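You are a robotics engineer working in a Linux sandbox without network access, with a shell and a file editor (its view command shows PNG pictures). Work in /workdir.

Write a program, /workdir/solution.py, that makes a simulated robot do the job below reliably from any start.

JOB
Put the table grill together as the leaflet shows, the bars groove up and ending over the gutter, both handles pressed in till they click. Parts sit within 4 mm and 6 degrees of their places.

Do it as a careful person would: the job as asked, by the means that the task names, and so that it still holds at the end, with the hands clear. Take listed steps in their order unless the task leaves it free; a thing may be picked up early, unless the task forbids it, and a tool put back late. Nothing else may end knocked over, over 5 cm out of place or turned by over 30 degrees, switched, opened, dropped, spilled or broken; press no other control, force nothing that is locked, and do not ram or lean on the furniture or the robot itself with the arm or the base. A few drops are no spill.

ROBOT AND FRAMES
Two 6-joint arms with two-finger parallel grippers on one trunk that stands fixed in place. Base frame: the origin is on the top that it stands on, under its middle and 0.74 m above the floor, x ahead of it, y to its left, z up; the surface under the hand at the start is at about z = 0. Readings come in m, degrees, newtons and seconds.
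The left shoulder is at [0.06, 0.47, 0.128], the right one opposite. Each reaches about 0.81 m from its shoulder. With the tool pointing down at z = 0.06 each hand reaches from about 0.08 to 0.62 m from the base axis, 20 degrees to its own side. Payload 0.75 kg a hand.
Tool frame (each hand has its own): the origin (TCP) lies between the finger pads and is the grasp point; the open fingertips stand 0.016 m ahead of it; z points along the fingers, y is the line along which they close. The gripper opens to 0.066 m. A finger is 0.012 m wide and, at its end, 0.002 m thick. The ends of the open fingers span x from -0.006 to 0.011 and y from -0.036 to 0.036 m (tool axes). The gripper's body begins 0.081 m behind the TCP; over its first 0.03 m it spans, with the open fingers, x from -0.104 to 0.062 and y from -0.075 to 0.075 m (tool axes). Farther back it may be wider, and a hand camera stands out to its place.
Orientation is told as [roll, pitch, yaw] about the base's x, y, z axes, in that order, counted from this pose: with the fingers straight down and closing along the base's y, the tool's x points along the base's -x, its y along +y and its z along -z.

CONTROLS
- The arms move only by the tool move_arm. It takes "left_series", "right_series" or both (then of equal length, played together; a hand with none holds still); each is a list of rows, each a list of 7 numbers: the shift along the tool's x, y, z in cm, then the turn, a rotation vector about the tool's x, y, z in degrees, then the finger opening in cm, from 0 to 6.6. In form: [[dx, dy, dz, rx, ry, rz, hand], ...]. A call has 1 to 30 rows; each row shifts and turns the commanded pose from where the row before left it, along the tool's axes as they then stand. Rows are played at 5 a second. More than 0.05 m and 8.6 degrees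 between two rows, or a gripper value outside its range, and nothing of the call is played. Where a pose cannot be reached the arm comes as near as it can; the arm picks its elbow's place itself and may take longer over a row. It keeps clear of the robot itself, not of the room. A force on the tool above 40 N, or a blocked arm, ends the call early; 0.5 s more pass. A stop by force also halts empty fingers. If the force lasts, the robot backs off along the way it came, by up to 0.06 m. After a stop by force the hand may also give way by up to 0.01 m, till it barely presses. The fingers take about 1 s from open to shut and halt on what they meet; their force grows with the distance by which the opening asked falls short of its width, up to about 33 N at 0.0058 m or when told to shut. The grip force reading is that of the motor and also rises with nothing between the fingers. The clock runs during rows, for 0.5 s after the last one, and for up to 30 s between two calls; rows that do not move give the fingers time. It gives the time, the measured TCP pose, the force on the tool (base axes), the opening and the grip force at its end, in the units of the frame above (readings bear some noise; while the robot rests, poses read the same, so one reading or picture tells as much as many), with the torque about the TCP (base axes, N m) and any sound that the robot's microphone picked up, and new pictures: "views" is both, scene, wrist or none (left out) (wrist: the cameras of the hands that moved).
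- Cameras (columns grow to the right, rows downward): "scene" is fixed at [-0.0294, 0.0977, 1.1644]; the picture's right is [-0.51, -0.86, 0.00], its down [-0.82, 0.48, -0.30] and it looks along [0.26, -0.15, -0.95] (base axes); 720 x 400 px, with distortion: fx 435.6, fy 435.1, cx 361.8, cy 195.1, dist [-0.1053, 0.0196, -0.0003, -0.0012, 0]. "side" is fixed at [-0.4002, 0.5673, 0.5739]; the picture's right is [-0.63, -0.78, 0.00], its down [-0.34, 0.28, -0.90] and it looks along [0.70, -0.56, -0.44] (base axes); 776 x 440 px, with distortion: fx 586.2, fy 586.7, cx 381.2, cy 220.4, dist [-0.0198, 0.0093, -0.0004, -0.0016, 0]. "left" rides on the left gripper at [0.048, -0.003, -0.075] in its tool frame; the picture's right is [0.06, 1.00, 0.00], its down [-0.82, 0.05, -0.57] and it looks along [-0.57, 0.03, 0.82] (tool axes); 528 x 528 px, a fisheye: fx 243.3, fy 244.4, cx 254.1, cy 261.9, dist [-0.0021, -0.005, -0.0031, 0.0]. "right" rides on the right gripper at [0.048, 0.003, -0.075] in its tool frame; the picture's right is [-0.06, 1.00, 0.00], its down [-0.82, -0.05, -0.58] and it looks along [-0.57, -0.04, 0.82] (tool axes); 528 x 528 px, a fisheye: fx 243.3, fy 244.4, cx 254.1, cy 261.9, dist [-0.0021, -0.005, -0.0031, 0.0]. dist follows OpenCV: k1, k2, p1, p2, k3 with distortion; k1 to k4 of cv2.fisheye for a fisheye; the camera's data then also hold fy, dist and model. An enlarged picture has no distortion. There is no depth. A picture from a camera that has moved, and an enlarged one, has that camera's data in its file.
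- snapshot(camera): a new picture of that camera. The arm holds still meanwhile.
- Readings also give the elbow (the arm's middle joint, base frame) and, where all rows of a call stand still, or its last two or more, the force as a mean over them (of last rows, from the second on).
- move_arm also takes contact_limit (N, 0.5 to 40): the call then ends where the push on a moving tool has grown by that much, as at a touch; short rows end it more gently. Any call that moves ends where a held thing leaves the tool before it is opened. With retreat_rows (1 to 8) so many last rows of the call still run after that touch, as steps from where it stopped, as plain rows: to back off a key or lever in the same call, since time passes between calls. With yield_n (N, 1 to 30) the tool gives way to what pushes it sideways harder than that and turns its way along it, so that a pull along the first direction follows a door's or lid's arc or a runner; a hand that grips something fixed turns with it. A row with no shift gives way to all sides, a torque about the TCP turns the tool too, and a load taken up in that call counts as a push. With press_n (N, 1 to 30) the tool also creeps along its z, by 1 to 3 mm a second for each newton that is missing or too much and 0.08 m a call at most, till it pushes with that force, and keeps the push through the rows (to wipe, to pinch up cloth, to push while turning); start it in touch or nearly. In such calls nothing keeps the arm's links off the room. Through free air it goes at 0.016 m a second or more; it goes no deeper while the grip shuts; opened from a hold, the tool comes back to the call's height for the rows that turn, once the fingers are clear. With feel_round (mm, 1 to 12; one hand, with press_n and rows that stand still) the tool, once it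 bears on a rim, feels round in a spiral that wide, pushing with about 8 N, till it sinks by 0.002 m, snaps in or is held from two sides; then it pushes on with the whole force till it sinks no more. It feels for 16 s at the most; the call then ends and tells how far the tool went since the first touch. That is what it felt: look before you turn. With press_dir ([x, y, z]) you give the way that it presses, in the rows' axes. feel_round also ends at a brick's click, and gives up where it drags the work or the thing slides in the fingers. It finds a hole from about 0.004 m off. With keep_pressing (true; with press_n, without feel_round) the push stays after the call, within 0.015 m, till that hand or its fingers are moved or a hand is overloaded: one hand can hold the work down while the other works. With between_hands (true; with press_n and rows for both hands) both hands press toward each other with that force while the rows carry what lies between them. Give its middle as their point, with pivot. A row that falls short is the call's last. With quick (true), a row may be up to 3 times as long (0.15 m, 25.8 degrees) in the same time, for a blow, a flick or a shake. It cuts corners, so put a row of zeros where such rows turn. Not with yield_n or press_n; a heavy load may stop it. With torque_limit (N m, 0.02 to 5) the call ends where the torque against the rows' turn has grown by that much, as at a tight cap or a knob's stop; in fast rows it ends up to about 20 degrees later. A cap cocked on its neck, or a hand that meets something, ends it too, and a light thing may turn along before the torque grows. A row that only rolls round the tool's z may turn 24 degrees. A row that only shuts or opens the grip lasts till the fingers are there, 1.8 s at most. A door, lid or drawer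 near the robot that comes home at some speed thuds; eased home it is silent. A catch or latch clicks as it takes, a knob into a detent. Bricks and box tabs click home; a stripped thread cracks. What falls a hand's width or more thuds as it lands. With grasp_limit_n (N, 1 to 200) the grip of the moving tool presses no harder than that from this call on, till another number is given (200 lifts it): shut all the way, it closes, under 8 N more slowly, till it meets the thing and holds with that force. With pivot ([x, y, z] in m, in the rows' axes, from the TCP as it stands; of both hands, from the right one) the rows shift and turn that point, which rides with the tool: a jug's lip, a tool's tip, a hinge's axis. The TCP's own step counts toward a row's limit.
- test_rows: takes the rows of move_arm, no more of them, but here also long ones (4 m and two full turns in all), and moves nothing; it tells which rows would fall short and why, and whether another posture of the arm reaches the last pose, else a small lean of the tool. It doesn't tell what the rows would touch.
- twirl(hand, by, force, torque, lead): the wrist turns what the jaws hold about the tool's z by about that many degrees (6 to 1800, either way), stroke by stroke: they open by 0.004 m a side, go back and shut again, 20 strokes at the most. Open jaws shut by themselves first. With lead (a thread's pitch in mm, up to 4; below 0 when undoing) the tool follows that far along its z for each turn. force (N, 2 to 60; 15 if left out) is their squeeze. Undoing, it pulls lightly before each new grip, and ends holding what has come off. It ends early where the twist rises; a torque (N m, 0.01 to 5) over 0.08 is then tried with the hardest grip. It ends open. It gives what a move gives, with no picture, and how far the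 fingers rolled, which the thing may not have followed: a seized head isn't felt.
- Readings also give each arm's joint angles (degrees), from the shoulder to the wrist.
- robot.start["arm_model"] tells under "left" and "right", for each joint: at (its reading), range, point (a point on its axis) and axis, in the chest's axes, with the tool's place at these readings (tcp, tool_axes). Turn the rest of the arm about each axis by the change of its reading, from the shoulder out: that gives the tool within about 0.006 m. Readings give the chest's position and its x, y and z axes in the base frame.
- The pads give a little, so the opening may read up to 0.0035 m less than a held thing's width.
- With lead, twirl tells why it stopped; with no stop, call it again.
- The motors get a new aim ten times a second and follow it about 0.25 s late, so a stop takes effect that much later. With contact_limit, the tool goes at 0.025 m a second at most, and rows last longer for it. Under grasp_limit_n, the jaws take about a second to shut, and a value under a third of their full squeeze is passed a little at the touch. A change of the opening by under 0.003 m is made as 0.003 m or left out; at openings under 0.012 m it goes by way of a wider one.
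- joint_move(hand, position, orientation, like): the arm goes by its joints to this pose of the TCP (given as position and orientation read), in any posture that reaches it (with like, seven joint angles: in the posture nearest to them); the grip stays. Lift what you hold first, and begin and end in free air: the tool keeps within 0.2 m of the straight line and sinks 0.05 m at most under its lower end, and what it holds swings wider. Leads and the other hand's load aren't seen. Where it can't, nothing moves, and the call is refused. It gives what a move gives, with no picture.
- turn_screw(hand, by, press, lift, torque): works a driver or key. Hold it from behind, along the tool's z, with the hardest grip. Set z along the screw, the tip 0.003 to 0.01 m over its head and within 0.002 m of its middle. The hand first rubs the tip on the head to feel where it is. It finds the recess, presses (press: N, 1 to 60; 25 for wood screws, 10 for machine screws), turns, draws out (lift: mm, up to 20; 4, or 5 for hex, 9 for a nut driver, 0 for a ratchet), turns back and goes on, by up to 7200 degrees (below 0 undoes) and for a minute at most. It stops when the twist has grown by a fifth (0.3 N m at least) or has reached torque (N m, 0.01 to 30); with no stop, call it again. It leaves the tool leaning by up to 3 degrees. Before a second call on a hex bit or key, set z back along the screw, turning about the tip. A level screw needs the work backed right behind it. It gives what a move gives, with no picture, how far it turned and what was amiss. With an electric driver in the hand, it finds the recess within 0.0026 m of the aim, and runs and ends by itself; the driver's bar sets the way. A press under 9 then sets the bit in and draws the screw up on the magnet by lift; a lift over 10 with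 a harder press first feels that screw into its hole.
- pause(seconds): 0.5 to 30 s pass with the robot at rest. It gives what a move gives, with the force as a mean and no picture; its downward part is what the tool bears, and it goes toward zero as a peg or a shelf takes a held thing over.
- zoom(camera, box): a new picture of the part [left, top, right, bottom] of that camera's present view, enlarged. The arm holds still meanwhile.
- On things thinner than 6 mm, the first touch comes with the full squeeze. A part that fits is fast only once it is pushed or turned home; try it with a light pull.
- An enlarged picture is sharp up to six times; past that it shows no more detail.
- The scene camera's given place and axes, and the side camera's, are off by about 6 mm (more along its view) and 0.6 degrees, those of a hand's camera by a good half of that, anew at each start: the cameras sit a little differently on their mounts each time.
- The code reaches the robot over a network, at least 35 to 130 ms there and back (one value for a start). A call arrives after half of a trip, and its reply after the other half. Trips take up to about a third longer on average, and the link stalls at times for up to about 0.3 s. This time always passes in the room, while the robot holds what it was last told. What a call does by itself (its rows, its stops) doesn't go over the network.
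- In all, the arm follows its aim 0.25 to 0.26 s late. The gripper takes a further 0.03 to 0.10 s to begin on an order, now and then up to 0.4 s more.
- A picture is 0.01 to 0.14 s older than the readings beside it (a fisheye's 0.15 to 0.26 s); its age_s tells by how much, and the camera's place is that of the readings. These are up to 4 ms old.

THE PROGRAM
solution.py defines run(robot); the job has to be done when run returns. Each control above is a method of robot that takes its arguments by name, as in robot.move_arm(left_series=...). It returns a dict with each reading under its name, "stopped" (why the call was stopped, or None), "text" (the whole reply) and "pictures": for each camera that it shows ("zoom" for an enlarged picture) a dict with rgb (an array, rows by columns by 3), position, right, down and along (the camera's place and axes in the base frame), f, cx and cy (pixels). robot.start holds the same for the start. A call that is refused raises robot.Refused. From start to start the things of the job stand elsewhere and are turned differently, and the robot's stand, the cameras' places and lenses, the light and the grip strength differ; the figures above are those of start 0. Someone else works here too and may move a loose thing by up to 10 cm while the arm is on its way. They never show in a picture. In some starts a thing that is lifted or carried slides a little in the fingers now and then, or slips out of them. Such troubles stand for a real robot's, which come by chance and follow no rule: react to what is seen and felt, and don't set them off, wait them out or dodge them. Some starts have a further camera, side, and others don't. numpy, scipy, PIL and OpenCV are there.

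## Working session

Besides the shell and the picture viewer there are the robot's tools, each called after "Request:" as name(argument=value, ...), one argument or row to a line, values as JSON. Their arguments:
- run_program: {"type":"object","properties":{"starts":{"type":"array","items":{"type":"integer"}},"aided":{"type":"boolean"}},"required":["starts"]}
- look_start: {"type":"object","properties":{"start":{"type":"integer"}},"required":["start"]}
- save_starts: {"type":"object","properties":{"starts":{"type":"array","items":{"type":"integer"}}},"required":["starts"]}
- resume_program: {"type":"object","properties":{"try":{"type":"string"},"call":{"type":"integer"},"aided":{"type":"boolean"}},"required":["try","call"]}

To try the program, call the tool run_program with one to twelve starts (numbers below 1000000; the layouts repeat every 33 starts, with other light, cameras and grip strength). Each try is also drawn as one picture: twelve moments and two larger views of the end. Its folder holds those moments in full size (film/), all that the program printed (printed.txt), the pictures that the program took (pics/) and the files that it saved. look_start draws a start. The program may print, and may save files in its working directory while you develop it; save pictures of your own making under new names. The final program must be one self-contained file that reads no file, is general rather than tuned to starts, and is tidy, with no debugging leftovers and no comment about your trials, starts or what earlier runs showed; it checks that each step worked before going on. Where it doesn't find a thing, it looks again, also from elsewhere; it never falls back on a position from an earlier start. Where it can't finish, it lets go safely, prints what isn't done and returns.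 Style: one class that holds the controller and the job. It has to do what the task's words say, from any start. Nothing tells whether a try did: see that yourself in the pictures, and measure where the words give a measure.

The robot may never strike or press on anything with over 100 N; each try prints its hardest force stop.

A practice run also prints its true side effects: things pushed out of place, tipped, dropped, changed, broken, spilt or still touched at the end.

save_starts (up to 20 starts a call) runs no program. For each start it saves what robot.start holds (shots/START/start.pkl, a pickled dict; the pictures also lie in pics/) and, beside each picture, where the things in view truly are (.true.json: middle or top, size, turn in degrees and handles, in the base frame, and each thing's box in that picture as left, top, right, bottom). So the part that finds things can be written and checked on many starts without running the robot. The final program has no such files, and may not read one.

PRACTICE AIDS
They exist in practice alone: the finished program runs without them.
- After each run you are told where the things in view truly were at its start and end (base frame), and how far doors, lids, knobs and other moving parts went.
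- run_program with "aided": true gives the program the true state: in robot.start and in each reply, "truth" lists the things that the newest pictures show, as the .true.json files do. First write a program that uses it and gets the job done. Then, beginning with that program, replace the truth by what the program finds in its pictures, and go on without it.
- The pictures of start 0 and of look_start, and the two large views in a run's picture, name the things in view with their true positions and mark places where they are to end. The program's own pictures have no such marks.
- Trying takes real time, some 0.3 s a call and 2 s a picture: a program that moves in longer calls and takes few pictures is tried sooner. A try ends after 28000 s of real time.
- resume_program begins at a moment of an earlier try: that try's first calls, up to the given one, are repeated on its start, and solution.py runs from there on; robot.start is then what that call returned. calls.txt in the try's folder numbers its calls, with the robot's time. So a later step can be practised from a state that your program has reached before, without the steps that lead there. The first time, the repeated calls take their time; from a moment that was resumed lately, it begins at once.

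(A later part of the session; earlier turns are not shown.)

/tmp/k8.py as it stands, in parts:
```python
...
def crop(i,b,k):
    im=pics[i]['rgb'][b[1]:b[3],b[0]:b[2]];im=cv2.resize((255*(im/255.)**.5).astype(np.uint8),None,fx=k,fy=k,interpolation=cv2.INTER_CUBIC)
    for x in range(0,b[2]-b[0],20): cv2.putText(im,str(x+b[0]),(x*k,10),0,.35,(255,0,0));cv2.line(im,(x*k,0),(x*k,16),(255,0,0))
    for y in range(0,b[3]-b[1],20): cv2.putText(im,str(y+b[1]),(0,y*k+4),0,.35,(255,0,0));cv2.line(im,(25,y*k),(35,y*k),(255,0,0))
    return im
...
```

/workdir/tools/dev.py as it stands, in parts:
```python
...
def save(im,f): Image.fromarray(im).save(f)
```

```bash
cd /workdir && cmp solution.py tools/final_051.py && echo same051; wc -l solution.py tools/final_054.py; diff tools/final_051.py tools/final_054.py
```

```text
same051
  2272 solution.py
  2284 tools/final_054.py
  4556 total
1757a1758,1767
>     def rate_beside_grill(self, hand, tools, widths, thing):
>         """The cost of holding a loose thing, raised where the hand's body would come near the parts that are in."""
>         cost = self.rate(hand, tools, widths, self.solids(thing))
>         usable = np.flatnonzero(np.isfinite(cost))
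>         if len(usable) and self.placed:
>             T, grill = tools[usable], [(SHAPES[t.kind], t.T) for t in self.placed.values()]
>             body = np.concatenate([carried(T, PALM_SPHERES), wake_spheres(T, raised(T, 0.05))], -2)
>             cost[usable] += (np.maximum(0.025 - clearance(body, grill, 0.025), 0) / 0.007) ** 2
>         return cost
> 
1762c1772
<         return grasps.cost + chance + self.rate(hand, thing.T @ grasps.T, grasps.width, self.solids(thing))
---
>         return grasps.cost + chance + self.rate_beside_grill(hand, thing.T @ grasps.T, grasps.width, thing)
1840c1850
<         """The loose part that lies on the grill, or else is easiest to build in; and a hand to measure it with."""
---
>         """The loose part at this seat, else on the grill, else the easiest to build in; and a hand to measure it."""
1844c1854,1855
<         loose = on_grill or loose
---
>         at_seat = [t for t in on_grill if mismatch(t.kind, t.T, self.firebox.T @ step.seat)[0] < 0.015]
>         loose = at_seat or on_grill or loose
2163c2174,2175
<         return spots[self.rate(hand, spots @ inv(hand.hold), np.full(len(spots), hand.width), solids) < 2]
---
>         costs = self.rate_beside_grill(hand, spots @ inv(hand.hold), np.full(len(spots), hand.width), hand.load)
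>         return spots[costs < 2]
```

```bash
cd /workdir && cp tools/final_054.py solution.py && python3 -c "import ast;ast.parse(open('solution.py').read())"
```

```text
(no output)
```

Request:
run_program(
  starts=[252,285,201,204,206,208,210,212,215,222,224],
  aided=false,
)

```text
start 252: the program ran to its end; ended at 2444 s after 1168 calls; force stops 0; side effects: none; picture: runs/054_start252/film.png
truly, at the start (base frame, m): grill firebox middle [0.287, -0.087, 0.051], turned -85.0 degrees; fire brick middle [0.293, -0.297, 0.01], turned 9.0 degrees; fire brick middle [0.32, -0.382, 0.01], turned 0.0 degrees; ember pan middle [0.442, -0.568, 0.01], turned 58.0 degrees; grease cup middle [0.581, -0.373, 0.017], turned -41.0 degrees; grease gutter middle [0.479, -0.29, 0.009], turned 98.0 degrees; notched rail middle [0.431, 0.21, 0.015], turned -91.0 degrees; notched rail middle [0.51, 0.2, 0.02], turned -90.0 degrees; grooved grill bar middle [0.315, 0.295, 0.019], turned -90.0 degrees; grooved grill bar middle [0.315, 0.257, 0.019], turned -90.0 degrees; grooved grill bar middle [0.315, 0.219, 0.019], turned -90.0 degrees; grooved grill bar middle [0.315, 0.181, 0.019], turned -90.0 degrees; grooved grill bar middle [0.315, 0.143, 0.019], turned -90.0 degrees; grooved grill bar middle [0.315, 0.105, 0.019], turned -90.0 degrees; wooden grill handle middle [0.581, -0.277, 0.011], turned 147.0 degrees; wooden grill handle middle [0.625, 0.194, 0.007], turned -109.0 degrees
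truly, at the end (base frame, m): grill firebox middle [0.287, -0.087, 0.051], turned -85.0 degrees; fire brick middle [0.345, -0.083, 0.042], turned -85.0 degrees; fire brick middle [0.275, -0.087, 0.042], turned 95.0 degrees; ember pan middle [0.31, -0.085, 0.062], turned 95.0 degrees; grease cup middle [0.214, -0.189, 0.039], turned -154.0 degrees; grease gutter middle [0.211, -0.094, 0.075], turned 95.0 degrees; notched rail middle [0.365, -0.081, 0.098], turned 95.0 degrees; notched rail middle [0.256, -0.091, 0.093], turned -85.0 degrees; grooved grill bar middle [0.297, -0.03, 0.108], turned -85.0 degrees; grooved grill bar middle [0.3, -0.068, 0.108], turned -85.0 degrees; grooved grill bar middle [0.303, -0.106, 0.108], turned -85.0 degrees; grooved grill bar middle [0.31, -0.181, 0.108], turned 95.0 degrees; grooved grill bar middle [0.294, 0.008, 0.108], turned -85.0 degrees; grooved grill bar middle [0.305, -0.144, 0.108], turned 95.0 degrees; wooden grill handle middle [0.321, -0.219, 0.104], turned -85.0 degrees; wooden grill handle middle [0.298, 0.048, 0.104], turned 95.0 degrees
bar 4: the bar has slipped out of the fingers
bar 4: the fingers did not close on the bar as they should
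bar 4: the fingers did not close on the bar as they should
bar 4: the fingers did not close on the bar as they should
bar 4: the bar had to be pushed free
bar 4: the bar is not where it was seen
bar 5: the bar had to be pushed free
bar 5: the fingers did not close on the bar as they should
bar 5: the bar is not where it was seen
handle 2: the handle had to be pushed free
The grill is put together.

start 285: the program ran to its end; ended at 1601 s after 839 calls; force stops 0; side effects: none; picture: runs/054_start285/film.png
truly, at the start (base frame, m): grill firebox middle [0.287, -0.087, 0.051], turned -85.0 degrees; fire brick middle [0.293, -0.298, 0.01], turned 9.0 degrees; fire brick middle [0.32, -0.382, 0.01], turned 0.0 degrees; ember pan middle [0.442, -0.569, 0.01], turned 58.0 degrees; grease cup middle [0.581, -0.373, 0.017], turned -41.0 degrees; grease gutter middle [0.479, -0.29, 0.009], turned 98.0 degrees; notched rail middle [0.431, 0.21, 0.015], turned -91.0 degrees; notched rail middle [0.51, 0.2, 0.02], turned -90.0 degrees; grooved grill bar middle [0.315, 0.295, 0.019], turned -90.0 degrees; grooved grill bar middle [0.315, 0.257, 0.019], turned -90.0 degrees; grooved grill bar middle [0.315, 0.219, 0.019], turned -90.0 degrees; grooved grill bar middle [0.315, 0.181, 0.019], turned -90.0 degrees; grooved grill bar middle [0.315, 0.143, 0.019], turned -90.0 degrees; grooved grill bar middle [0.315, 0.105, 0.019], turned -90.0 degrees; wooden grill handle middle [0.581, -0.277, 0.011], turned 147.0 degrees; wooden grill handle middle [0.625, 0.194, 0.007], turned -109.0 degrees
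truly, at the end (base frame, m): grill firebox middle [0.288, -0.087, 0.051], turned -85.0 degrees; fire brick middle [0.276, -0.087, 0.042], turned 95.0 degrees; fire brick middle [0.346, -0.083, 0.042], turned -85.0 degrees; ember pan middle [0.31, -0.085, 0.062], turned 95.0 degrees; grease cup middle [0.215, -0.189, 0.039], turned -36.0 degrees; grease gutter middle [0.213, -0.092, 0.075], turned -85.0 degrees; notched rail middle [0.365, -0.08, 0.098], turned -85.0 degrees; notched rail middle [0.256, -0.089, 0.093], turned -85.0 degrees; grooved grill bar middle [0.304, -0.105, 0.108], turned -85.0 degrees; grooved grill bar middle [0.301, -0.067, 0.108], turned 95.0 degrees; grooved grill bar middle [0.312, -0.18, 0.108], turned 95.0 degrees; grooved grill bar middle [0.294, 0.009, 0.108], turned -85.0 degrees; grooved grill bar middle [0.297, -0.029, 0.108], turned -85.0 degrees; grooved grill bar middle [0.309, -0.142, 0.108], turned -85.0 degrees; wooden grill handle middle [0.299, 0.049, 0.104], turned 96.0 degrees; wooden grill handle middle [0.323, -0.218, 0.104], turned 96.0 degrees
brick 1: the fingers did not close on the brick as they should
brick 2: the brick is not where it was seen
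bar 3: the hand is held back
The grill is put together.

start 201: the program ran to its end; ended at 2849 s after 1454 calls; force stops 0; side effects: none; picture: runs/054_start201/film.png
truly, at the start (base frame, m): grill firebox middle [0.2, 0.061, 0.051], turned -97.0 degrees; fire brick middle [0.299, -0.15, 0.01], turned 1.0 degrees; fire brick middle [0.317, -0.253, 0.01], turned 9.0 degrees; ember pan middle [0.313, -0.42, 0.01], turned 20.0 degrees; grease cup middle [0.589, -0.034, 0.017], turned 95.0 degrees; grease gutter middle [0.495, -0.168, 0.009], turned -108.0 degrees; notched rail middle [0.438, 0.342, 0.015], turned -89.0 degrees; notched rail middle [0.51, 0.35, 0.02], turned -90.0 degrees; grooved grill bar middle [0.315, 0.445, 0.019], turned -90.0 degrees; grooved grill bar middle [0.326, 0.569, 0.009], turned -89.0 degrees; grooved grill bar middle [0.315, 0.369, 0.019], turned -90.0 degrees; grooved grill bar middle [0.315, 0.331, 0.019], turned -90.0 degrees; grooved grill bar middle [0.315, 0.293, 0.019], turned -90.0 degrees; grooved grill bar middle [0.315, 0.255, 0.019], turned -90.0 degrees; wooden grill handle middle [0.384, 0.135, 0.007], turned -170.0 degrees; wooden grill handle middle [0.568, 0.202, 0.007], turned 167.0 degrees
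truly, at the end (base frame, m): grill firebox middle [0.2, 0.061, 0.051], turned -97.0 degrees; fire brick middle [0.258, 0.054, 0.042], turned -97.0 degrees; fire brick middle [0.188, 0.063, 0.042], turned 84.0 degrees; ember pan middle [0.223, 0.059, 0.062], turned 83.0 degrees; grease cup middle [0.344, 0.002, 0.023], turned 139.0 degrees; grease gutter middle [0.478, -0.173, 0.009], turned -109.0 degrees; notched rail middle [0.438, 0.342, 0.015], turned -89.0 degrees; notched rail middle [0.51, 0.35, 0.02], turned -90.0 degrees; grooved grill bar middle [0.315, 0.445, 0.019], turned -90.0 degrees; grooved grill bar middle [0.326, 0.569, 0.009], turned -89.0 degrees; grooved grill bar middle [0.315, 0.369, 0.019], turned -90.0 degrees; grooved grill bar middle [0.315, 0.331, 0.019], turned -90.0 degrees; grooved grill bar middle [0.315, 0.293, 0.019], turned -90.0 degrees; grooved grill bar middle [0.315, 0.255, 0.019], turned -90.0 degrees; wooden grill handle middle [0.384, 0.135, 0.007], turned -170.0 degrees; wooden grill handle middle [0.568, 0.202, 0.007], turned 167.0 degrees
brick 2: the brick is not where it was seen
grease cup: the cup has slipped out of the fingers
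grease cup: the cup is not where it was seen
grease cup: no hand gets at the cup
grease cup: the cup is not where it was seen
grease cup: no cup is to be seen
grease cup: the cup has gone
grease cup: the cup is not where it was seen
grease cup: the cup has gone
grease cup: the cup is not where it was seen
grease cup: the cup is not where it was seen
grease cup: no cup is to be seen
grease cup: the fingers did not close on the cup as they should
Not done: grease cup, gutter, upper rail, lower rail, bar 1, bar 2, bar 3, bar 4, bar 5, bar 6, handle 1, handle 2.

start 204: the program ran to its end; ended at 1516 s after 783 calls; force stops 0; side effects: none; picture: runs/054_start204/film.png
truly, at the start (base frame, m): grill firebox middle [0.349, 0.102, 0.051], turned -85.0 degrees; fire brick middle [0.32, -0.1, 0.01], turned 0.0 degrees; fire brick middle [0.371, -0.179, 0.01], turned 0.0 degrees; ember pan middle [0.281, -0.335, 0.01], turned -1.0 degrees; grease cup middle [0.609, -0.169, 0.017], turned -54.0 degrees; grease gutter middle [0.543, -0.139, 0.009], turned -87.0 degrees; notched rail middle [0.46, 0.4, 0.02], turned -90.0 degrees; notched rail middle [0.564, 0.385, 0.015], turned -83.0 degrees; grooved grill bar middle [0.315, 0.495, 0.019], turned -90.0 degrees; grooved grill bar middle [0.315, 0.457, 0.019], turned -90.0 degrees; grooved grill bar middle [0.315, 0.419, 0.019], turned -90.0 degrees; grooved grill bar middle [0.315, 0.381, 0.019], turned -90.0 degrees; grooved grill bar middle [0.315, 0.343, 0.019], turned -90.0 degrees; grooved grill bar middle [0.315, 0.305, 0.019], turned -90.0 degrees; wooden grill handle middle [0.526, 0.011, 0.007], turned -13.0 degrees; wooden grill handle middle [0.525, 0.21, 0.007], turned -86.0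 degrees
truly, at the end (base frame, m): grill firebox middle [0.348, 0.102, 0.051], turned -85.0 degrees; fire brick middle [0.405, 0.108, 0.042], turned 95.0 degrees; fire brick middle [0.336, 0.1, 0.042], turned -85.0 degrees; ember pan middle [0.37, 0.106, 0.062], turned -85.0 degrees; grease cup middle [0.275, -0.001, 0.039], turned -18.0 degrees; grease gutter middle [0.273, 0.095, 0.075], turned -85.0 degrees; notched rail middle [0.315, 0.1, 0.093], turned 95.0 degrees; notched rail middle [0.425, 0.108, 0.098], turned 95.0 degrees; grooved grill bar middle [0.363, 0.084, 0.108], turned 95.0 degrees; grooved grill bar middle [0.37, 0.009, 0.108], turned 95.0 degrees; grooved grill bar middle [0.361, 0.122, 0.108], turned -85.0 degrees; grooved grill bar middle [0.357, 0.16, 0.108], turned -85.0 degrees; grooved grill bar middle [0.355, 0.198, 0.108], turned -85.0 degrees; grooved grill bar middle [0.367, 0.047, 0.108], turned -85.0 degrees; wooden grill handle middle [0.382, -0.029, 0.104], turned -85.0 degrees; wooden grill handle middle [0.358, 0.237, 0.104], turned 95.0 degrees
handle 2: the handle has slipped out of the fingers
The grill is put together.

start 206: the program ran to its end; ended at 1424 s after 742 calls; force stops 0; side effects: none; picture: runs/054_start206/film.png
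truly, at the start (base frame, m): grill firebox middle [0.233, 0.04, 0.051], turned -86.0 degrees; fire brick middle [0.27, -0.15, 0.01], turned 0.0 degrees; fire brick middle [0.148, -0.224, 0.01], turned -4.0 degrees; ember pan middle [0.299, -0.377, 0.01], turned -161.0 degrees; grease cup middle [0.662, -0.118, 0.017], turned 37.0 degrees; grease gutter middle [0.497, -0.193, 0.009], turned -92.0 degrees; notched rail middle [0.4, 0.362, 0.02], turned -84.0 degrees; notched rail middle [0.487, 0.367, 0.015], turned -85.0 degrees; grooved grill bar middle [0.239, 0.526, 0.007], turned -115.0 degrees; grooved grill bar middle [0.265, 0.407, 0.019], turned -90.0 degrees; grooved grill bar middle [0.265, 0.369, 0.019], turned -90.0 degrees; grooved grill bar middle [0.265, 0.331, 0.019], turned -90.0 degrees; grooved grill bar middle [0.265, 0.293, 0.019], turned -90.0 degrees; grooved grill bar middle [0.265, 0.255, 0.019], turned -90.0 degrees; wooden grill handle middle [0.414, 0.144, 0.007], turned -130.0 degrees; wooden grill handle middle [0.432, -0.026, 0.007], turned 162.0 degrees
truly, at the end (base frame, m): grill firebox middle [0.233, 0.04, 0.051], turned -86.0 degrees; fire brick middle [0.292, 0.043, 0.042], turned -86.0 degrees; fire brick middle [0.221, 0.038, 0.042], turned 94.0 degrees; ember pan middle [0.256, 0.042, 0.062], turned -86.0 degrees; grease cup middle [0.158, -0.061, 0.039], turned 26.0 degrees; grease gutter middle [0.158, 0.035, 0.075], turned -86.0 degrees; notched rail middle [0.201, 0.038, 0.093], turned -86.0 degrees; notched rail middle [0.311, 0.046, 0.098], turned 94.0 degrees; grooved grill bar middle [0.253, -0.054, 0.108], turned 94.0 degrees; grooved grill bar middle [0.25, -0.016, 0.108], turned 94.0 degrees; grooved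 grill bar middle [0.248, 0.022, 0.108], turned -86.0 degrees; grooved grill bar middle [0.246, 0.06, 0.108], turned -86.0 degrees; grooved grill bar middle [0.241, 0.136, 0.108], turned -86.0 degrees; grooved grill bar middle [0.244, 0.098, 0.108], turned -86.0 degrees; wooden grill handle middle [0.247, 0.175, 0.104], turned 94.0 degrees; wooden grill handle middle [0.265, -0.092, 0.104], turned -86.0 degrees
brick 1: the brick does not sit right
lower rail: the rail has shifted in the fingers
The grill is put together.

start 208: the program ran to its end; ended at 1573 s after 819 calls; force stops 0; side effects: none; picture: runs/054_start208/film.png
truly, at the start (base frame, m): grill firebox middle [0.237, 0.066, 0.051], turned 1.0 degrees; fire brick middle [0.327, -0.096, 0.01], turned -6.0 degrees; fire brick middle [0.325, -0.174, 0.01], turned 2.0 degrees; ember pan middle [0.432, -0.35, 0.01], turned -87.0 degrees; grease cup middle [0.603, -0.167, 0.017], turned 30.0 degrees; grease gutter middle [0.536, -0.163, 0.009], turned -94.0 degrees; notched rail middle [0.46, 0.4, 0.02], turned -90.0 degrees; notched rail middle [0.51, 0.4, 0.02], turned -90.0 degrees; grooved grill bar middle [0.315, 0.495, 0.019], turned -90.0 degrees; grooved grill bar middle [0.315, 0.457, 0.019], turned -90.0 degrees; grooved grill bar middle [0.315, 0.419, 0.019], turned -90.0 degrees; grooved grill bar middle [0.576, 0.401, 0.009], turned -177.0 degrees; grooved grill bar middle [0.315, 0.343, 0.019], turned -90.0 degrees; grooved grill bar middle [0.315, 0.305, 0.019], turned -90.0 degrees; wooden grill handle middle [0.532, 0.215, 0.007], turned -89.0 degrees; wooden grill handle middle [0.576, 0.012, 0.007], turned -179.0 degrees
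truly, at the end (base frame, m): grill firebox middle [0.237, 0.066, 0.051], turned 1.0 degrees; fire brick middle [0.237, 0.123, 0.042], turned -179.0 degrees; fire brick middle [0.236, 0.053, 0.042], turned 1.0 degrees; ember pan middle [0.236, 0.088, 0.062], turned 1.0 degrees; grease cup middle [0.334, -0.014, 0.039], turned 154.0 degrees; grease gutter middle [0.237, -0.01, 0.075], turned 1.0 degrees; notched rail middle [0.235, 0.143, 0.098], turned -179.0 degrees; notched rail middle [0.237, 0.033, 0.093], turned -179.0 degrees; grooved grill bar middle [0.331, 0.081, 0.108], turned -179.0 degrees; grooved grill bar middle [0.293, 0.08, 0.108], turned -179.0 degrees; grooved grill bar middle [0.255, 0.08, 0.108], turned -179.0 degrees; grooved grill bar middle [0.141, 0.076, 0.108], turned 1.0 degrees; grooved grill bar middle [0.217, 0.078, 0.108], turned -179.0 degrees; grooved grill bar middle [0.179, 0.079, 0.108], turned -179.0 degrees; wooden grill handle middle [0.103, 0.085, 0.104], turned -179.0 degrees; wooden grill handle middle [0.371, 0.091, 0.104], turned 1.0 degrees
ember pan: the pan has slipped out of the fingers
gutter: the gutter is not where it was seen
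The grill is put together.

start 210: the program ran to its end; ended at 1272 s after 695 calls; force stops 0; side effects: none; picture: runs/054_start210/film.png
truly, at the start (base frame, m): grill firebox middle [0.266, 0.028, 0.051], turned 1.0 degrees; fire brick middle [0.36, -0.161, 0.01], turned 0.0 degrees; fire brick middle [0.286, -0.235, 0.01], turned -3.0 degrees; ember pan middle [0.411, -0.418, 0.01], turned -78.0 degrees; grease cup middle [0.553, -0.041, 0.017], turned 38.0 degrees; grease gutter middle [0.544, -0.228, 0.009], turned -85.0 degrees; notched rail middle [0.433, 0.376, 0.015], turned -93.0 degrees; notched rail middle [0.51, 0.35, 0.02], turned -90.0 degrees; grooved grill bar middle [0.591, 0.41, 0.009], turned 16.0 degrees; grooved grill bar middle [0.226, 0.489, 0.009], turned 146.0 degrees; grooved grill bar middle [0.315, 0.369, 0.019], turned -90.0 degrees; grooved grill bar middle [0.315, 0.331, 0.019], turned -90.0 degrees; grooved grill bar middle [0.422, 0.175, 0.009], turned 92.0 degrees; grooved grill bar middle [0.315, 0.255, 0.019], turned -90.0 degrees; wooden grill handle middle [0.525, 0.093, 0.04], turned -90.0 degrees; wooden grill handle middle [0.6, 0.072, 0.016], turned 180.0 degrees
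truly, at the end (base frame, m): grill firebox middle [0.266, 0.028, 0.051], turned 1.0 degrees; fire brick middle [0.263, 0.086, 0.042], turned -179.0 degrees; fire brick middle [0.267, 0.016, 0.042], turned 1.0 degrees; ember pan middle [0.264, 0.05, 0.062], turned -179.0 degrees; grease cup middle [0.364, -0.052, 0.039], turned 112.0 degrees; grease gutter middle [0.268, -0.048, 0.075], turned -178.0 degrees; notched rail middle [0.264, 0.106, 0.098], turned -179.0 degrees; notched rail middle [0.266, -0.005, 0.093], turned -179.0 degrees; grooved grill bar middle [0.208, 0.042, 0.108], turned -179.0 degrees; grooved grill bar middle [0.284, 0.042, 0.108], turned -179.0 degrees; grooved grill bar middle [0.36, 0.043, 0.108], turned 1.0 degrees; grooved grill bar middle [0.322, 0.044, 0.108], turned 1.0 degrees; grooved grill bar middle [0.246, 0.043, 0.108], turned 1.0 degrees; grooved grill bar middle [0.17, 0.04, 0.108], turned -179.0 degrees; wooden grill handle middle [0.131, 0.048, 0.104], turned -179.0 degrees; wooden grill handle middle [0.399, 0.054, 0.104], turned 1.0 degrees
The grill is put together.

start 212: the program ran to its end; ended at 1449 s after 751 calls; force stops 0; side effects: none; picture: runs/054_start212/film.png
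truly, at the start (base frame, m): grill firebox middle [0.354, 0.006, 0.051], turned -85.0 degrees; fire brick middle [0.229, -0.21, 0.01], turned -1.0 degrees; fire brick middle [0.332, -0.297, 0.01], turned 1.0 degrees; ember pan middle [0.369, -0.415, 0.01], turned 10.0 degrees; grease cup middle [0.434, -0.207, 0.017], turned -1.0 degrees; grease gutter middle [0.524, -0.217, 0.009], turned -89.0 degrees; notched rail middle [0.46, 0.3, 0.02], turned -90.0 degrees; notched rail middle [0.51, 0.3, 0.02], turned -90.0 degrees; grooved grill bar middle [0.315, 0.395, 0.019], turned -90.0 degrees; grooved grill bar middle [0.315, 0.357, 0.019], turned -90.0 degrees; grooved grill bar middle [0.315, 0.319, 0.019], turned -90.0 degrees; grooved grill bar middle [0.288, 0.483, 0.009], turned -86.0 degrees; grooved grill bar middle [0.315, 0.243, 0.019], turned -90.0 degrees; grooved grill bar middle [0.315, 0.205, 0.019], turned -90.0 degrees; wooden grill handle middle [0.57, 0.238, 0.007], turned 82.0 degrees; wooden grill handle middle [0.525, -0.023, 0.04], turned -90.0 degrees
truly, at the end (base frame, m): grill firebox middle [0.356, 0.006, 0.051], turned -85.0 degrees; fire brick middle [0.413, 0.01, 0.042], turned -85.0 degrees; fire brick middle [0.343, 0.007, 0.042], turned 95.0 degrees; ember pan middle [0.376, 0.008, 0.062], turned -85.0 degrees; grease cup middle [0.284, -0.096, 0.039], turned -147.0 degrees; grease gutter middle [0.279, 0.002, 0.075], turned 95.0 degrees; notched rail middle [0.323, 0.005, 0.093], turned 95.0 degrees; notched rail middle [0.433, 0.013, 0.098], turned -85.0 degrees; grooved grill bar middle [0.373, -0.01, 0.108], turned 95.0 degrees; grooved grill bar middle [0.369, 0.027, 0.108], turned 94.0 degrees; grooved grill bar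 middle [0.377, -0.048, 0.108], turned 94.0 degrees; grooved grill bar middle [0.362, 0.103, 0.108], turned -86.0 degrees; grooved grill bar middle [0.365, 0.065, 0.108], turned 94.0 degrees; grooved grill bar middle [0.38, -0.086, 0.108], turned -86.0 degrees; wooden grill handle middle [0.39, -0.125, 0.104], turned 95.0 degrees; wooden grill handle middle [0.366, 0.142, 0.104], turned -85.0 degrees
brick 2: the brick has gone
lower rail: the rail does not sit right
The grill is put together.

start 215: the program ran to its end; ended at 2422 s after 1302 calls; force stops 0; side effects: none; picture: runs/054_start215/film.png
truly, at the start (base frame, m): grill firebox middle [0.287, 0.062, 0.051], turned -90.0 degrees; fire brick middle [0.205, -0.152, 0.01], turned 0.0 degrees; fire brick middle [0.31, -0.256, 0.01], turned 2.0 degrees; ember pan middle [0.371, -0.393, 0.01], turned 169.0 degrees; grease cup middle [0.595, -0.195, 0.017], turned -104.0 degrees; grease gutter middle [0.471, -0.177, 0.009], turned -96.0 degrees; notched rail middle [0.41, 0.35, 0.02], turned -90.0 degrees; notched rail middle [0.484, 0.343, 0.015], turned -93.0 degrees; grooved grill bar middle [0.265, 0.445, 0.019], turned -90.0 degrees; grooved grill bar middle [0.265, 0.407, 0.019], turned -90.0 degrees; grooved grill bar middle [0.312, 0.539, 0.009], turned -102.0 degrees; grooved grill bar middle [0.265, 0.331, 0.019], turned -90.0 degrees; grooved grill bar middle [0.265, 0.293, 0.019], turned -90.0 degrees; grooved grill bar middle [0.265, 0.255, 0.019], turned -90.0 degrees; wooden grill handle middle [0.378, -0.152, 0.007], turned -112.0 degrees; wooden grill handle middle [0.433, 0.024, 0.025], turned -166.0 degrees
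truly, at the end (base frame, m): grill firebox middle [0.235, 0.071, 0.051], turned -89.0 degrees; fire brick middle [0.294, 0.07, 0.042], turned 91.0 degrees; fire brick middle [0.222, 0.072, 0.042], turned 91.0 degrees; ember pan middle [0.257, 0.072, 0.062], turned -90.0 degrees; grease cup middle [0.155, -0.026, 0.039], turned -96.0 degrees; grease gutter middle [0.159, 0.071, 0.075], turned -90.0 degrees; notched rail middle [0.313, 0.072, 0.098], turned -89.0 degrees; notched rail middle [0.203, 0.071, 0.093], turned 90.0 degrees; grooved grill bar middle [0.249, 0.128, 0.108], turned 90.0 degrees; grooved grill bar middle [0.25, -0.024, 0.108], turned 90.0 degrees; grooved grill bar middle [0.248, 0.166, 0.108], turned 90.0 degrees; grooved grill bar middle [0.25, 0.09, 0.108], turned 90.0 degrees; grooved grill bar middle [0.249, 0.052, 0.108], turned 90.0 degrees; grooved grill bar middle [0.25, 0.014, 0.108], turned -89.0 degrees; wooden grill handle middle [0.259, -0.063, 0.104], turned -90.0 degrees; wooden grill handle middle [0.256, 0.205, 0.104], turned 90.0 degrees
brick 1: the firebox is not where it was seen
upper rail: the rail is not clearly seen at its seat
upper rail: the rail is not clearly seen at its seat
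upper rail: the rail does not sit right
upper rail: the rail is not clearly seen at its seat
bar 1: the grill has been disturbed
upper rail: the rail is not clearly seen at its seat
upper rail: the rail is not clearly seen at its seat
upper rail: the rail is not clearly seen at its seat
upper rail: the rail is not clearly seen at its seat
upper rail: the rail does not sit right
upper rail: the rail is not clearly seen at its seat
upper rail: the rail is not where it was seen
The grill is put together.

start 222: the program ran to its end; ended at 1695 s after 886 calls; force stops 0; side effects: none; picture: runs/054_start222/film.png
truly, at the start (base frame, m): grill firebox middle [0.287, -0.051, 0.051], turned -89.0 degrees; fire brick middle [0.383, -0.261, 0.01], turned -2.0 degrees; fire brick middle [0.263, -0.357, 0.01], turned -5.0 degrees; ember pan middle [0.324, -0.512, 0.01], turned 161.0 degrees; grease cup middle [0.504, -0.147, 0.017], turned 109.0 degrees; grease gutter middle [0.549, -0.297, 0.009], turned 88.0 degrees; notched rail middle [0.46, 0.25, 0.02], turned -90.0 degrees; notched rail middle [0.509, 0.265, 0.02], turned -90.0 degrees; grooved grill bar middle [0.281, 0.459, 0.009], turned 109.0 degrees; grooved grill bar middle [0.315, 0.307, 0.019], turned -90.0 degrees; grooved grill bar middle [0.315, 0.269, 0.019], turned -90.0 degrees; grooved grill bar middle [0.315, 0.231, 0.019], turned -90.0 degrees; grooved grill bar middle [0.315, 0.193, 0.019], turned -90.0 degrees; grooved grill bar middle [0.315, 0.155, 0.019], turned -90.0 degrees; wooden grill handle middle [0.511, 0.082, 0.007], turned 149.0 degrees; wooden grill handle middle [0.58, 0.159, 0.007], turned 163.0 degrees
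truly, at the end (base frame, m): grill firebox middle [0.287, -0.051, 0.051], turned -89.0 degrees; fire brick middle [0.274, -0.05, 0.042], turned -89.0 degrees; fire brick middle [0.344, -0.051, 0.042], turned -89.0 degrees; ember pan middle [0.309, -0.05, 0.062], turned -89.0 degrees; grease cup middle [0.207, -0.148, 0.039], turned 20.0 degrees; grease gutter middle [0.211, -0.051, 0.075], turned 91.0 degrees; notched rail middle [0.364, -0.049, 0.098], turned -89.0 degrees; notched rail middle [0.255, -0.052, 0.093], turned -89.0 degrees; grooved grill bar middle [0.299, 0.044, 0.108], turned 92.0 degrees; grooved grill bar middle [0.299, 0.006, 0.108], turned 92.0 degrees; grooved grill bar middle [0.302, -0.108, 0.108], turned -88.0 degrees; grooved grill bar middle [0.302, -0.07, 0.108], turned 92.0 degrees; grooved grill bar middle [0.301, -0.032, 0.108], turned -88.0 degrees; grooved grill bar middle [0.304, -0.146, 0.108], turned -88.0 degrees; wooden grill handle middle [0.312, -0.184, 0.104], turned 91.0 degrees; wooden grill handle middle [0.307, 0.084, 0.104], turned 91.0 degrees
brick 1: the brick does not sit right
gutter: the gutter is not where it was seen
bar 5: the fingers did not close on the bar as they should
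The grill is put together.

start 224: the program ran to its end; ended at 1321 s after 709 calls; force stops 0; side effects: none; picture: runs/054_start224/film.png
truly, at the start (base frame, m): grill firebox middle [0.265, -0.064, 0.051], turned 163.0 degrees; fire brick middle [0.261, -0.277, 0.01], turned 4.0 degrees; fire brick middle [0.386, -0.363, 0.01], turned -7.0 degrees; ember pan middle [0.429, -0.565, 0.01], turned -140.0 degrees; grease cup middle [0.422, -0.274, 0.017], turned -32.0 degrees; grease gutter middle [0.56, -0.32, 0.009], turned -89.0 degrees; notched rail middle [0.44, 0.218, 0.015], turned -90.0 degrees; notched rail middle [0.561, 0.211, 0.015], turned -104.0 degrees; grooved grill bar middle [0.261, 0.295, 0.019], turned 90.0 degrees; grooved grill bar middle [0.315, 0.257, 0.019], turned -90.0 degrees; grooved grill bar middle [0.381, 0.437, 0.009], turned 120.0 degrees; grooved grill bar middle [0.315, 0.181, 0.019], turned -90.0 degrees; grooved grill bar middle [0.315, 0.143, 0.019], turned -90.0 degrees; grooved grill bar middle [0.315, 0.105, 0.019], turned -90.0 degrees; wooden grill handle middle [0.525, -0.057, 0.04], turned -90.0 degrees; wooden grill handle middle [0.508, 0.026, 0.007], turned -93.0 degrees
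truly, at the end (base frame, m): grill firebox middle [0.266, -0.061, 0.051], turned 163.0 degrees; fire brick middle [0.251, -0.117, 0.042], turned -17.0 degrees; fire brick middle [0.27, -0.049, 0.042], turned -17.0 degrees; ember pan middle [0.26, -0.084, 0.062], turned -17.0 degrees; grease cup middle [0.199, 0.045, 0.039], turned 41.0 degrees; grease gutter middle [0.289, 0.013, 0.075], turned -17.0 degrees; notched rail middle [0.276, -0.03, 0.093], turned -17.0 degrees; notched rail middle [0.244, -0.136, 0.098], turned -17.0 degrees; grooved grill bar middle [0.245, -0.069, 0.108], turned 163.0 degrees; grooved grill bar middle [0.317, -0.093, 0.108], turned -17.0 degrees; grooved grill bar middle [0.353, -0.104, 0.108], turned 163.0 degrees; grooved grill bar middle [0.281, -0.081, 0.108], turned 163.0 degrees; grooved grill bar middle [0.208, -0.058, 0.108], turned -17.0 degrees; grooved grill bar middle [0.172, -0.048, 0.108], turned -17.0 degrees; wooden grill handle middle [0.388, -0.122, 0.104], turned 163.0 degrees; wooden grill handle middle [0.132, -0.044, 0.104], turned 163.0 degrees
gutter: the gutter does not sit right
The grill is put together.
```

```bash
cd /workdir && cmp solution.py tools/final_054.py && echo same054; cat tools/ends.py; ls runs | tail -15; cat runs/054_start201/printed.txt; ls runs/054_start201 runs/054_start201/film; ls runs/054_start201/pics | wc -l
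```

```text
same054
"""Checks end positions typed from a reply. Line: start | fb x y yaw | x y of brick,brick,pan,cup,gutter,rail,rail,6 bars,2 handles (mm)"""
import sys,numpy as np
S=[[(0,-35.5),(0,35.5)]]*2+[[(0,0)],[(96,-104)],[(0,-99.5)]]+[[(0,55),(0,-55)]]*2+[[(x,-8) for x in(-95,-57,-19,19,57,95)]]*6+[[(-134,0),(134,0)]]*2
N='brick brick pan cup gutter rail rail bar bar bar bar bar bar handle handle'.split()
for line in sys.stdin:
    v=[float(x) for x in line.replace('|',' ').split()]
    if not v: continue
    P=np.array(v[4:]).reshape(-1,2);assert len(P)==15,(v[0],len(P))
    def offs(yaw):
        a=np.radians(yaw);R=np.array([[np.cos(a),-np.sin(a)],[np.sin(a),np.cos(a)]]);o=np.array(v[1:3])+22.7*R[:,1]
        return np.array([min(((p-o)@R-s for s in np.array(ss)),key=np.linalg.norm) for p,ss in zip(P,S)])
    d=min((offs(v[3]+e) for e in np.arange(-.5,.51,.1)),key=lambda d:(d[[5,6,13,14]]**2).sum()+(d[7:13,0]**2).sum())
    n=np.linalg.norm(d,axis=1);print(int(v[0]),'worst %.1f'%n.max(),' '.join('%s(%.1f,%.1f)'%(N[i],*d[i]) for i in range(15) if n[i]>2.2))
052_start225
052_start227
052_start230
053_start219
054_start201
054_start204
054_start206
054_start208
054_start210
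054_start212
054_start215
054_start222
054_start224
054_start252
054_start285
brick 2: the brick is not where it was seen
grease cup: the cup has slipped out of the fingers
grease cup: the cup is not where it was seen
grease cup: no hand gets at the cup
grease cup: the cup is not where it was seen
grease cup: no cup is to be seen
grease cup: the cup has gone
grease cup: the cup is not where it was seen
grease cup: the cup has gone
grease cup: the cup is not where it was seen
grease cup: the cup is not where it was seen
grease cup: no cup is to be seen
grease cup: the fingers did not close on the cup as they should
Not done: grease cup, gutter, upper rail, lower rail, bar 1, bar 2, bar 3, bar 4, bar 5, bar 6, handle 1, handle 2.
runs/054_start201:
calls.txt
film
film.png
pics
printed.txt
solution.py

runs/054_start201/film:
00_0s.png
01_98s.png
02_166s.png
03_335s.png
04_646s.png
05_865s.png
06_1158s.png
07_1412s.png
08_1751s.png
09_2283s.png
10_2537s.png
11_2849s.png
1632
```

View /workdir/runs/054_start201/film.png

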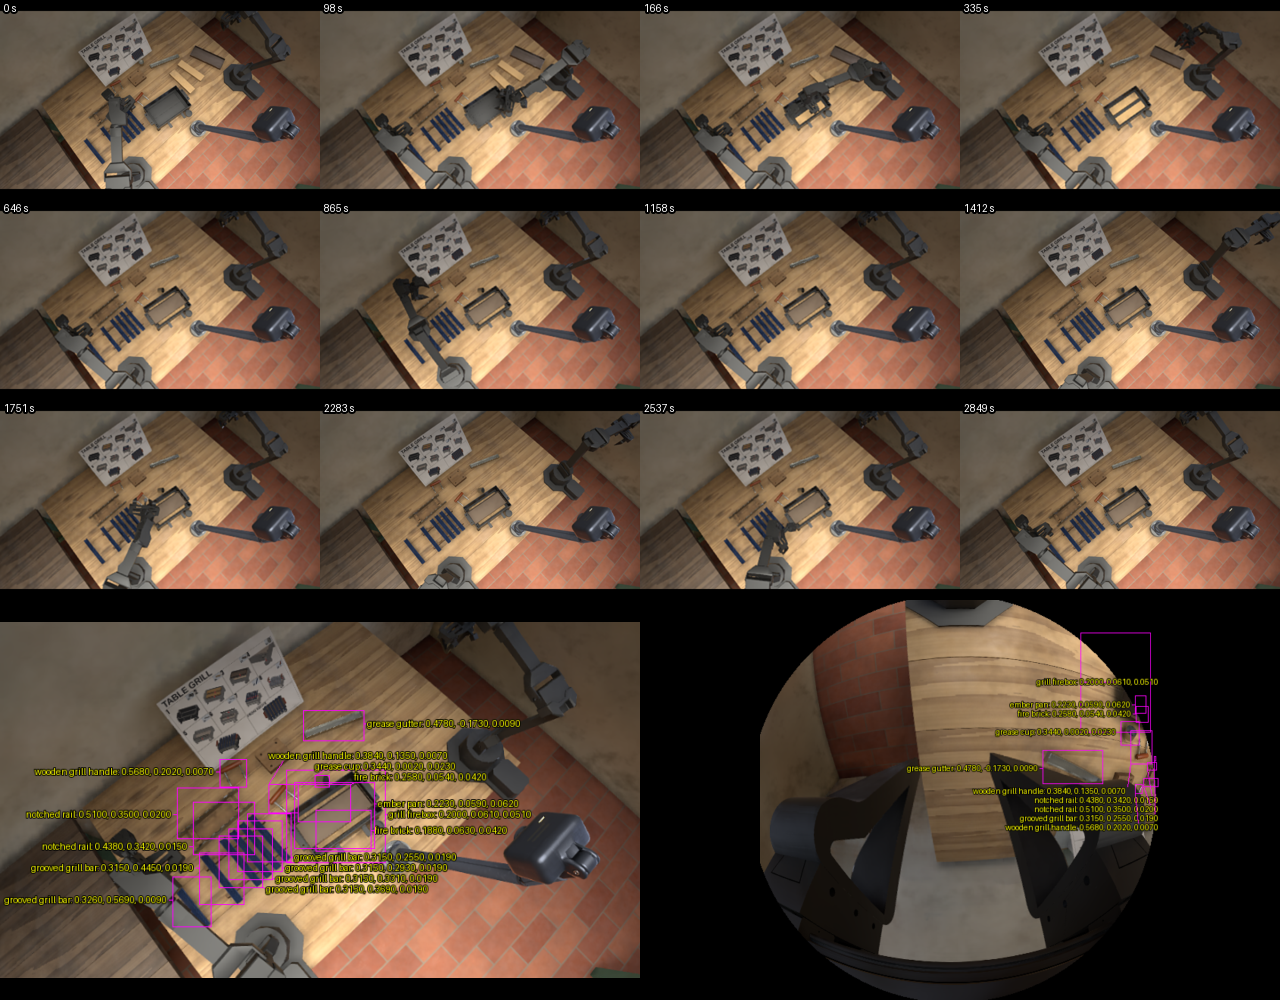

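```bash
cd /workdir && OMP_NUM_THREADS=1 python3 tools/ends.py <<'E'
252 | 287 -87 -85 | 345 -83 275 -87 310 -85 214 -189 211 -94 365 -81 256 -91 297 -30 300 -68 303 -106 310 -181 294 8 305 -144 321 -219 298 48
285 | 288 -87 -85 | 276 -87 346 -83 310 -85 215 -189 213 -92 365 -80 256 -89 304 -105 301 -67 312 -180 294 9 297 -29 309 -142 299 49 323 -218
204 | 348 102 -85 | 405 108 336 100 370 106 275 -1 273 95 315 100 425 108 363 84 370 9 361 122 357 160 355 198 367 47 382 -29 358 237
206 | 233 40 -86 | 292 43 221 38 256 42 158 -61 158 35 201 38 311 46 253 -54 250 -16 248 22 246 60 241 136 244 98 247 175 265 -92
208 | 237 66 1 | 237 123 236 53 236 88 334 -14 237 -10 235 143 237 33 331 81 293 80 255 80 141 76 217 78 179 79 103 85 371 91
210 | 266 28 1 | 263 86 267 16 264 50 364 -52 268 -48 264 106 266 -5 208 42 284 42 360 43 322 44 246 43 170 40 131 48 399 54
212 | 356 6 -85 | 413 10 343 7 376 8 284 -96 279 2 323 5 433 13 373 -10 369 27 377 -48 362 103 365 65 380 -86 390 -125 366 142
215 | 235 71 -89 | 294 70 222 72 257 72 155 -26 159 71 313 72 203 71 249 128 250 -24 248 166 250 90 249 52 250 14 259 -63 256 205
222 | 287 -51 -89 | 274 -50 344 -51 309 -50 207 -148 211 -51 364 -49 255 -52 299 44 299 6 302 -108 302 -70 301 -32 304 -146 312 -184 307 84
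224 | 266 -61 163 | 251 -117 270 -49 260 -84 199 45 289 13 276 -30 244 -136 245 -69 317 -93 353 -104 281 -81 208 -58 172 -48 388 -122 132 -44
E
python3 - <<'E'
from PIL import Image
S=[252,285,204,206,208,210,212,215,222,224]
import glob
W=Image.new('RGB',(4*400,3*300))
for i,s in enumerate(S):
    f=sorted(glob.glob(f'runs/054_start{s}/film/11_*'))[0]
    im=Image.open(f).convert('RGB'); w,h=im.size
    W.paste(im.crop((int(w*.33),int(h*.2),int(w*.33)+int(w*.37),int(h*.2)+int(h*.5))).resize((400,300),Image.LANCZOS),((i%4)*400,(i//4)*300))
W.save('/tmp/ends054.png')
E
```

```text
252 worst 2.0 
285 worst 2.4 gutter(-1.7,1.7)
204 worst 2.1 
206 worst 1.6 
208 worst 2.6 bar(-0.7,-2.5) bar(-0.7,-2.2)
210 worst 2.1 
212 worst 3.0 pan(-0.2,-2.6) gutter(-3.0,-0.2)
215 worst 1.8 
222 worst 1.7 
224 worst 1.7 
```

View /tmp/ends054.png

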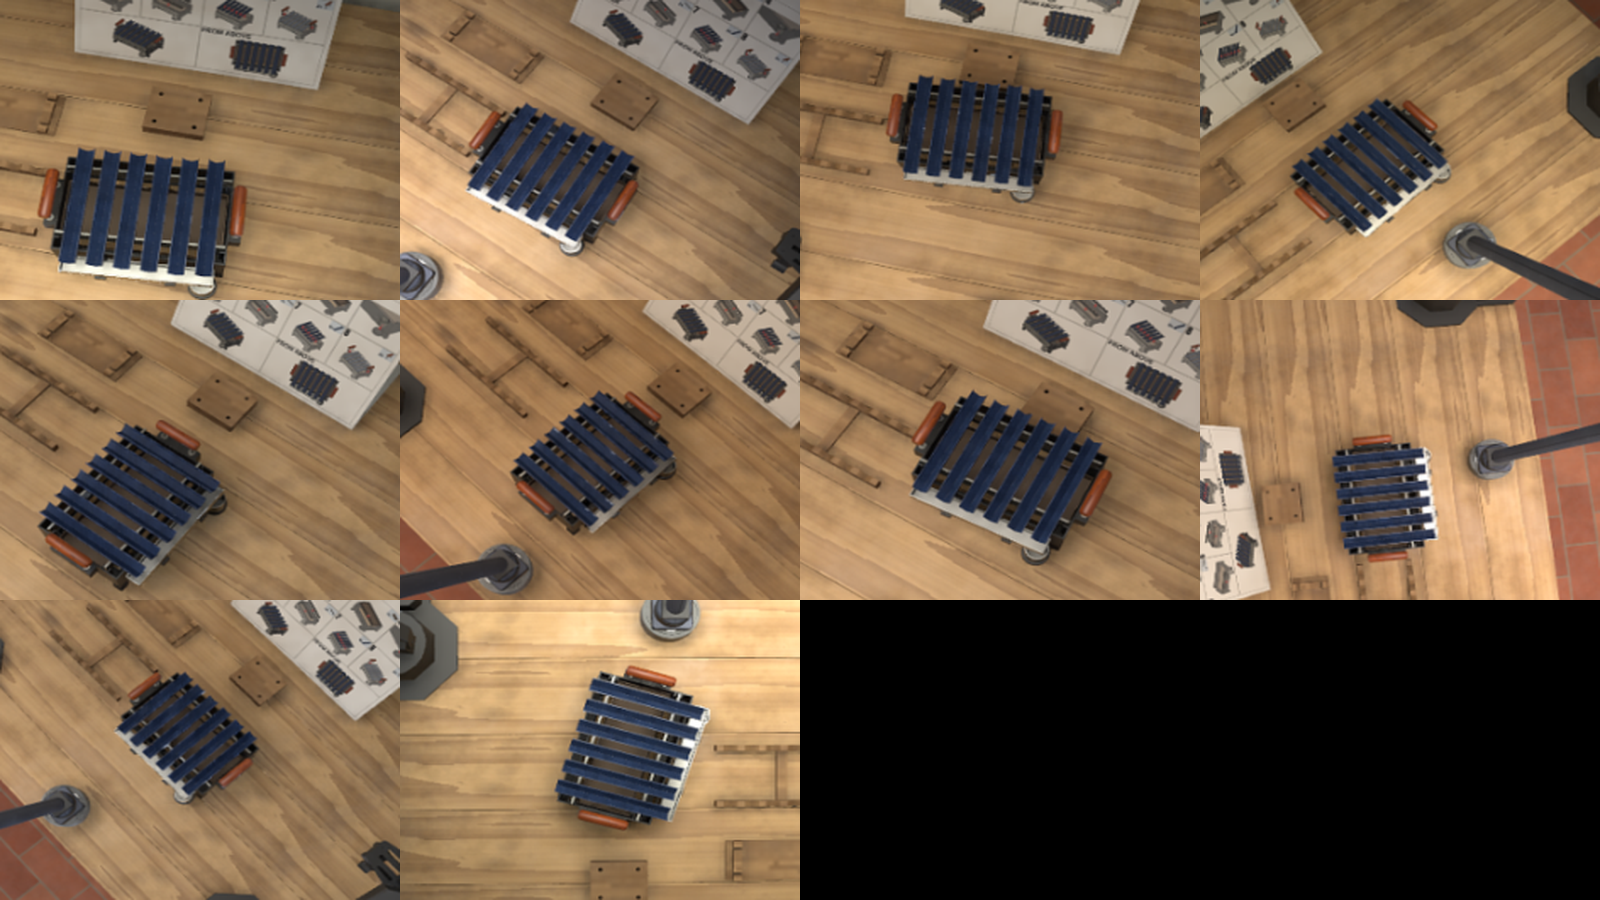

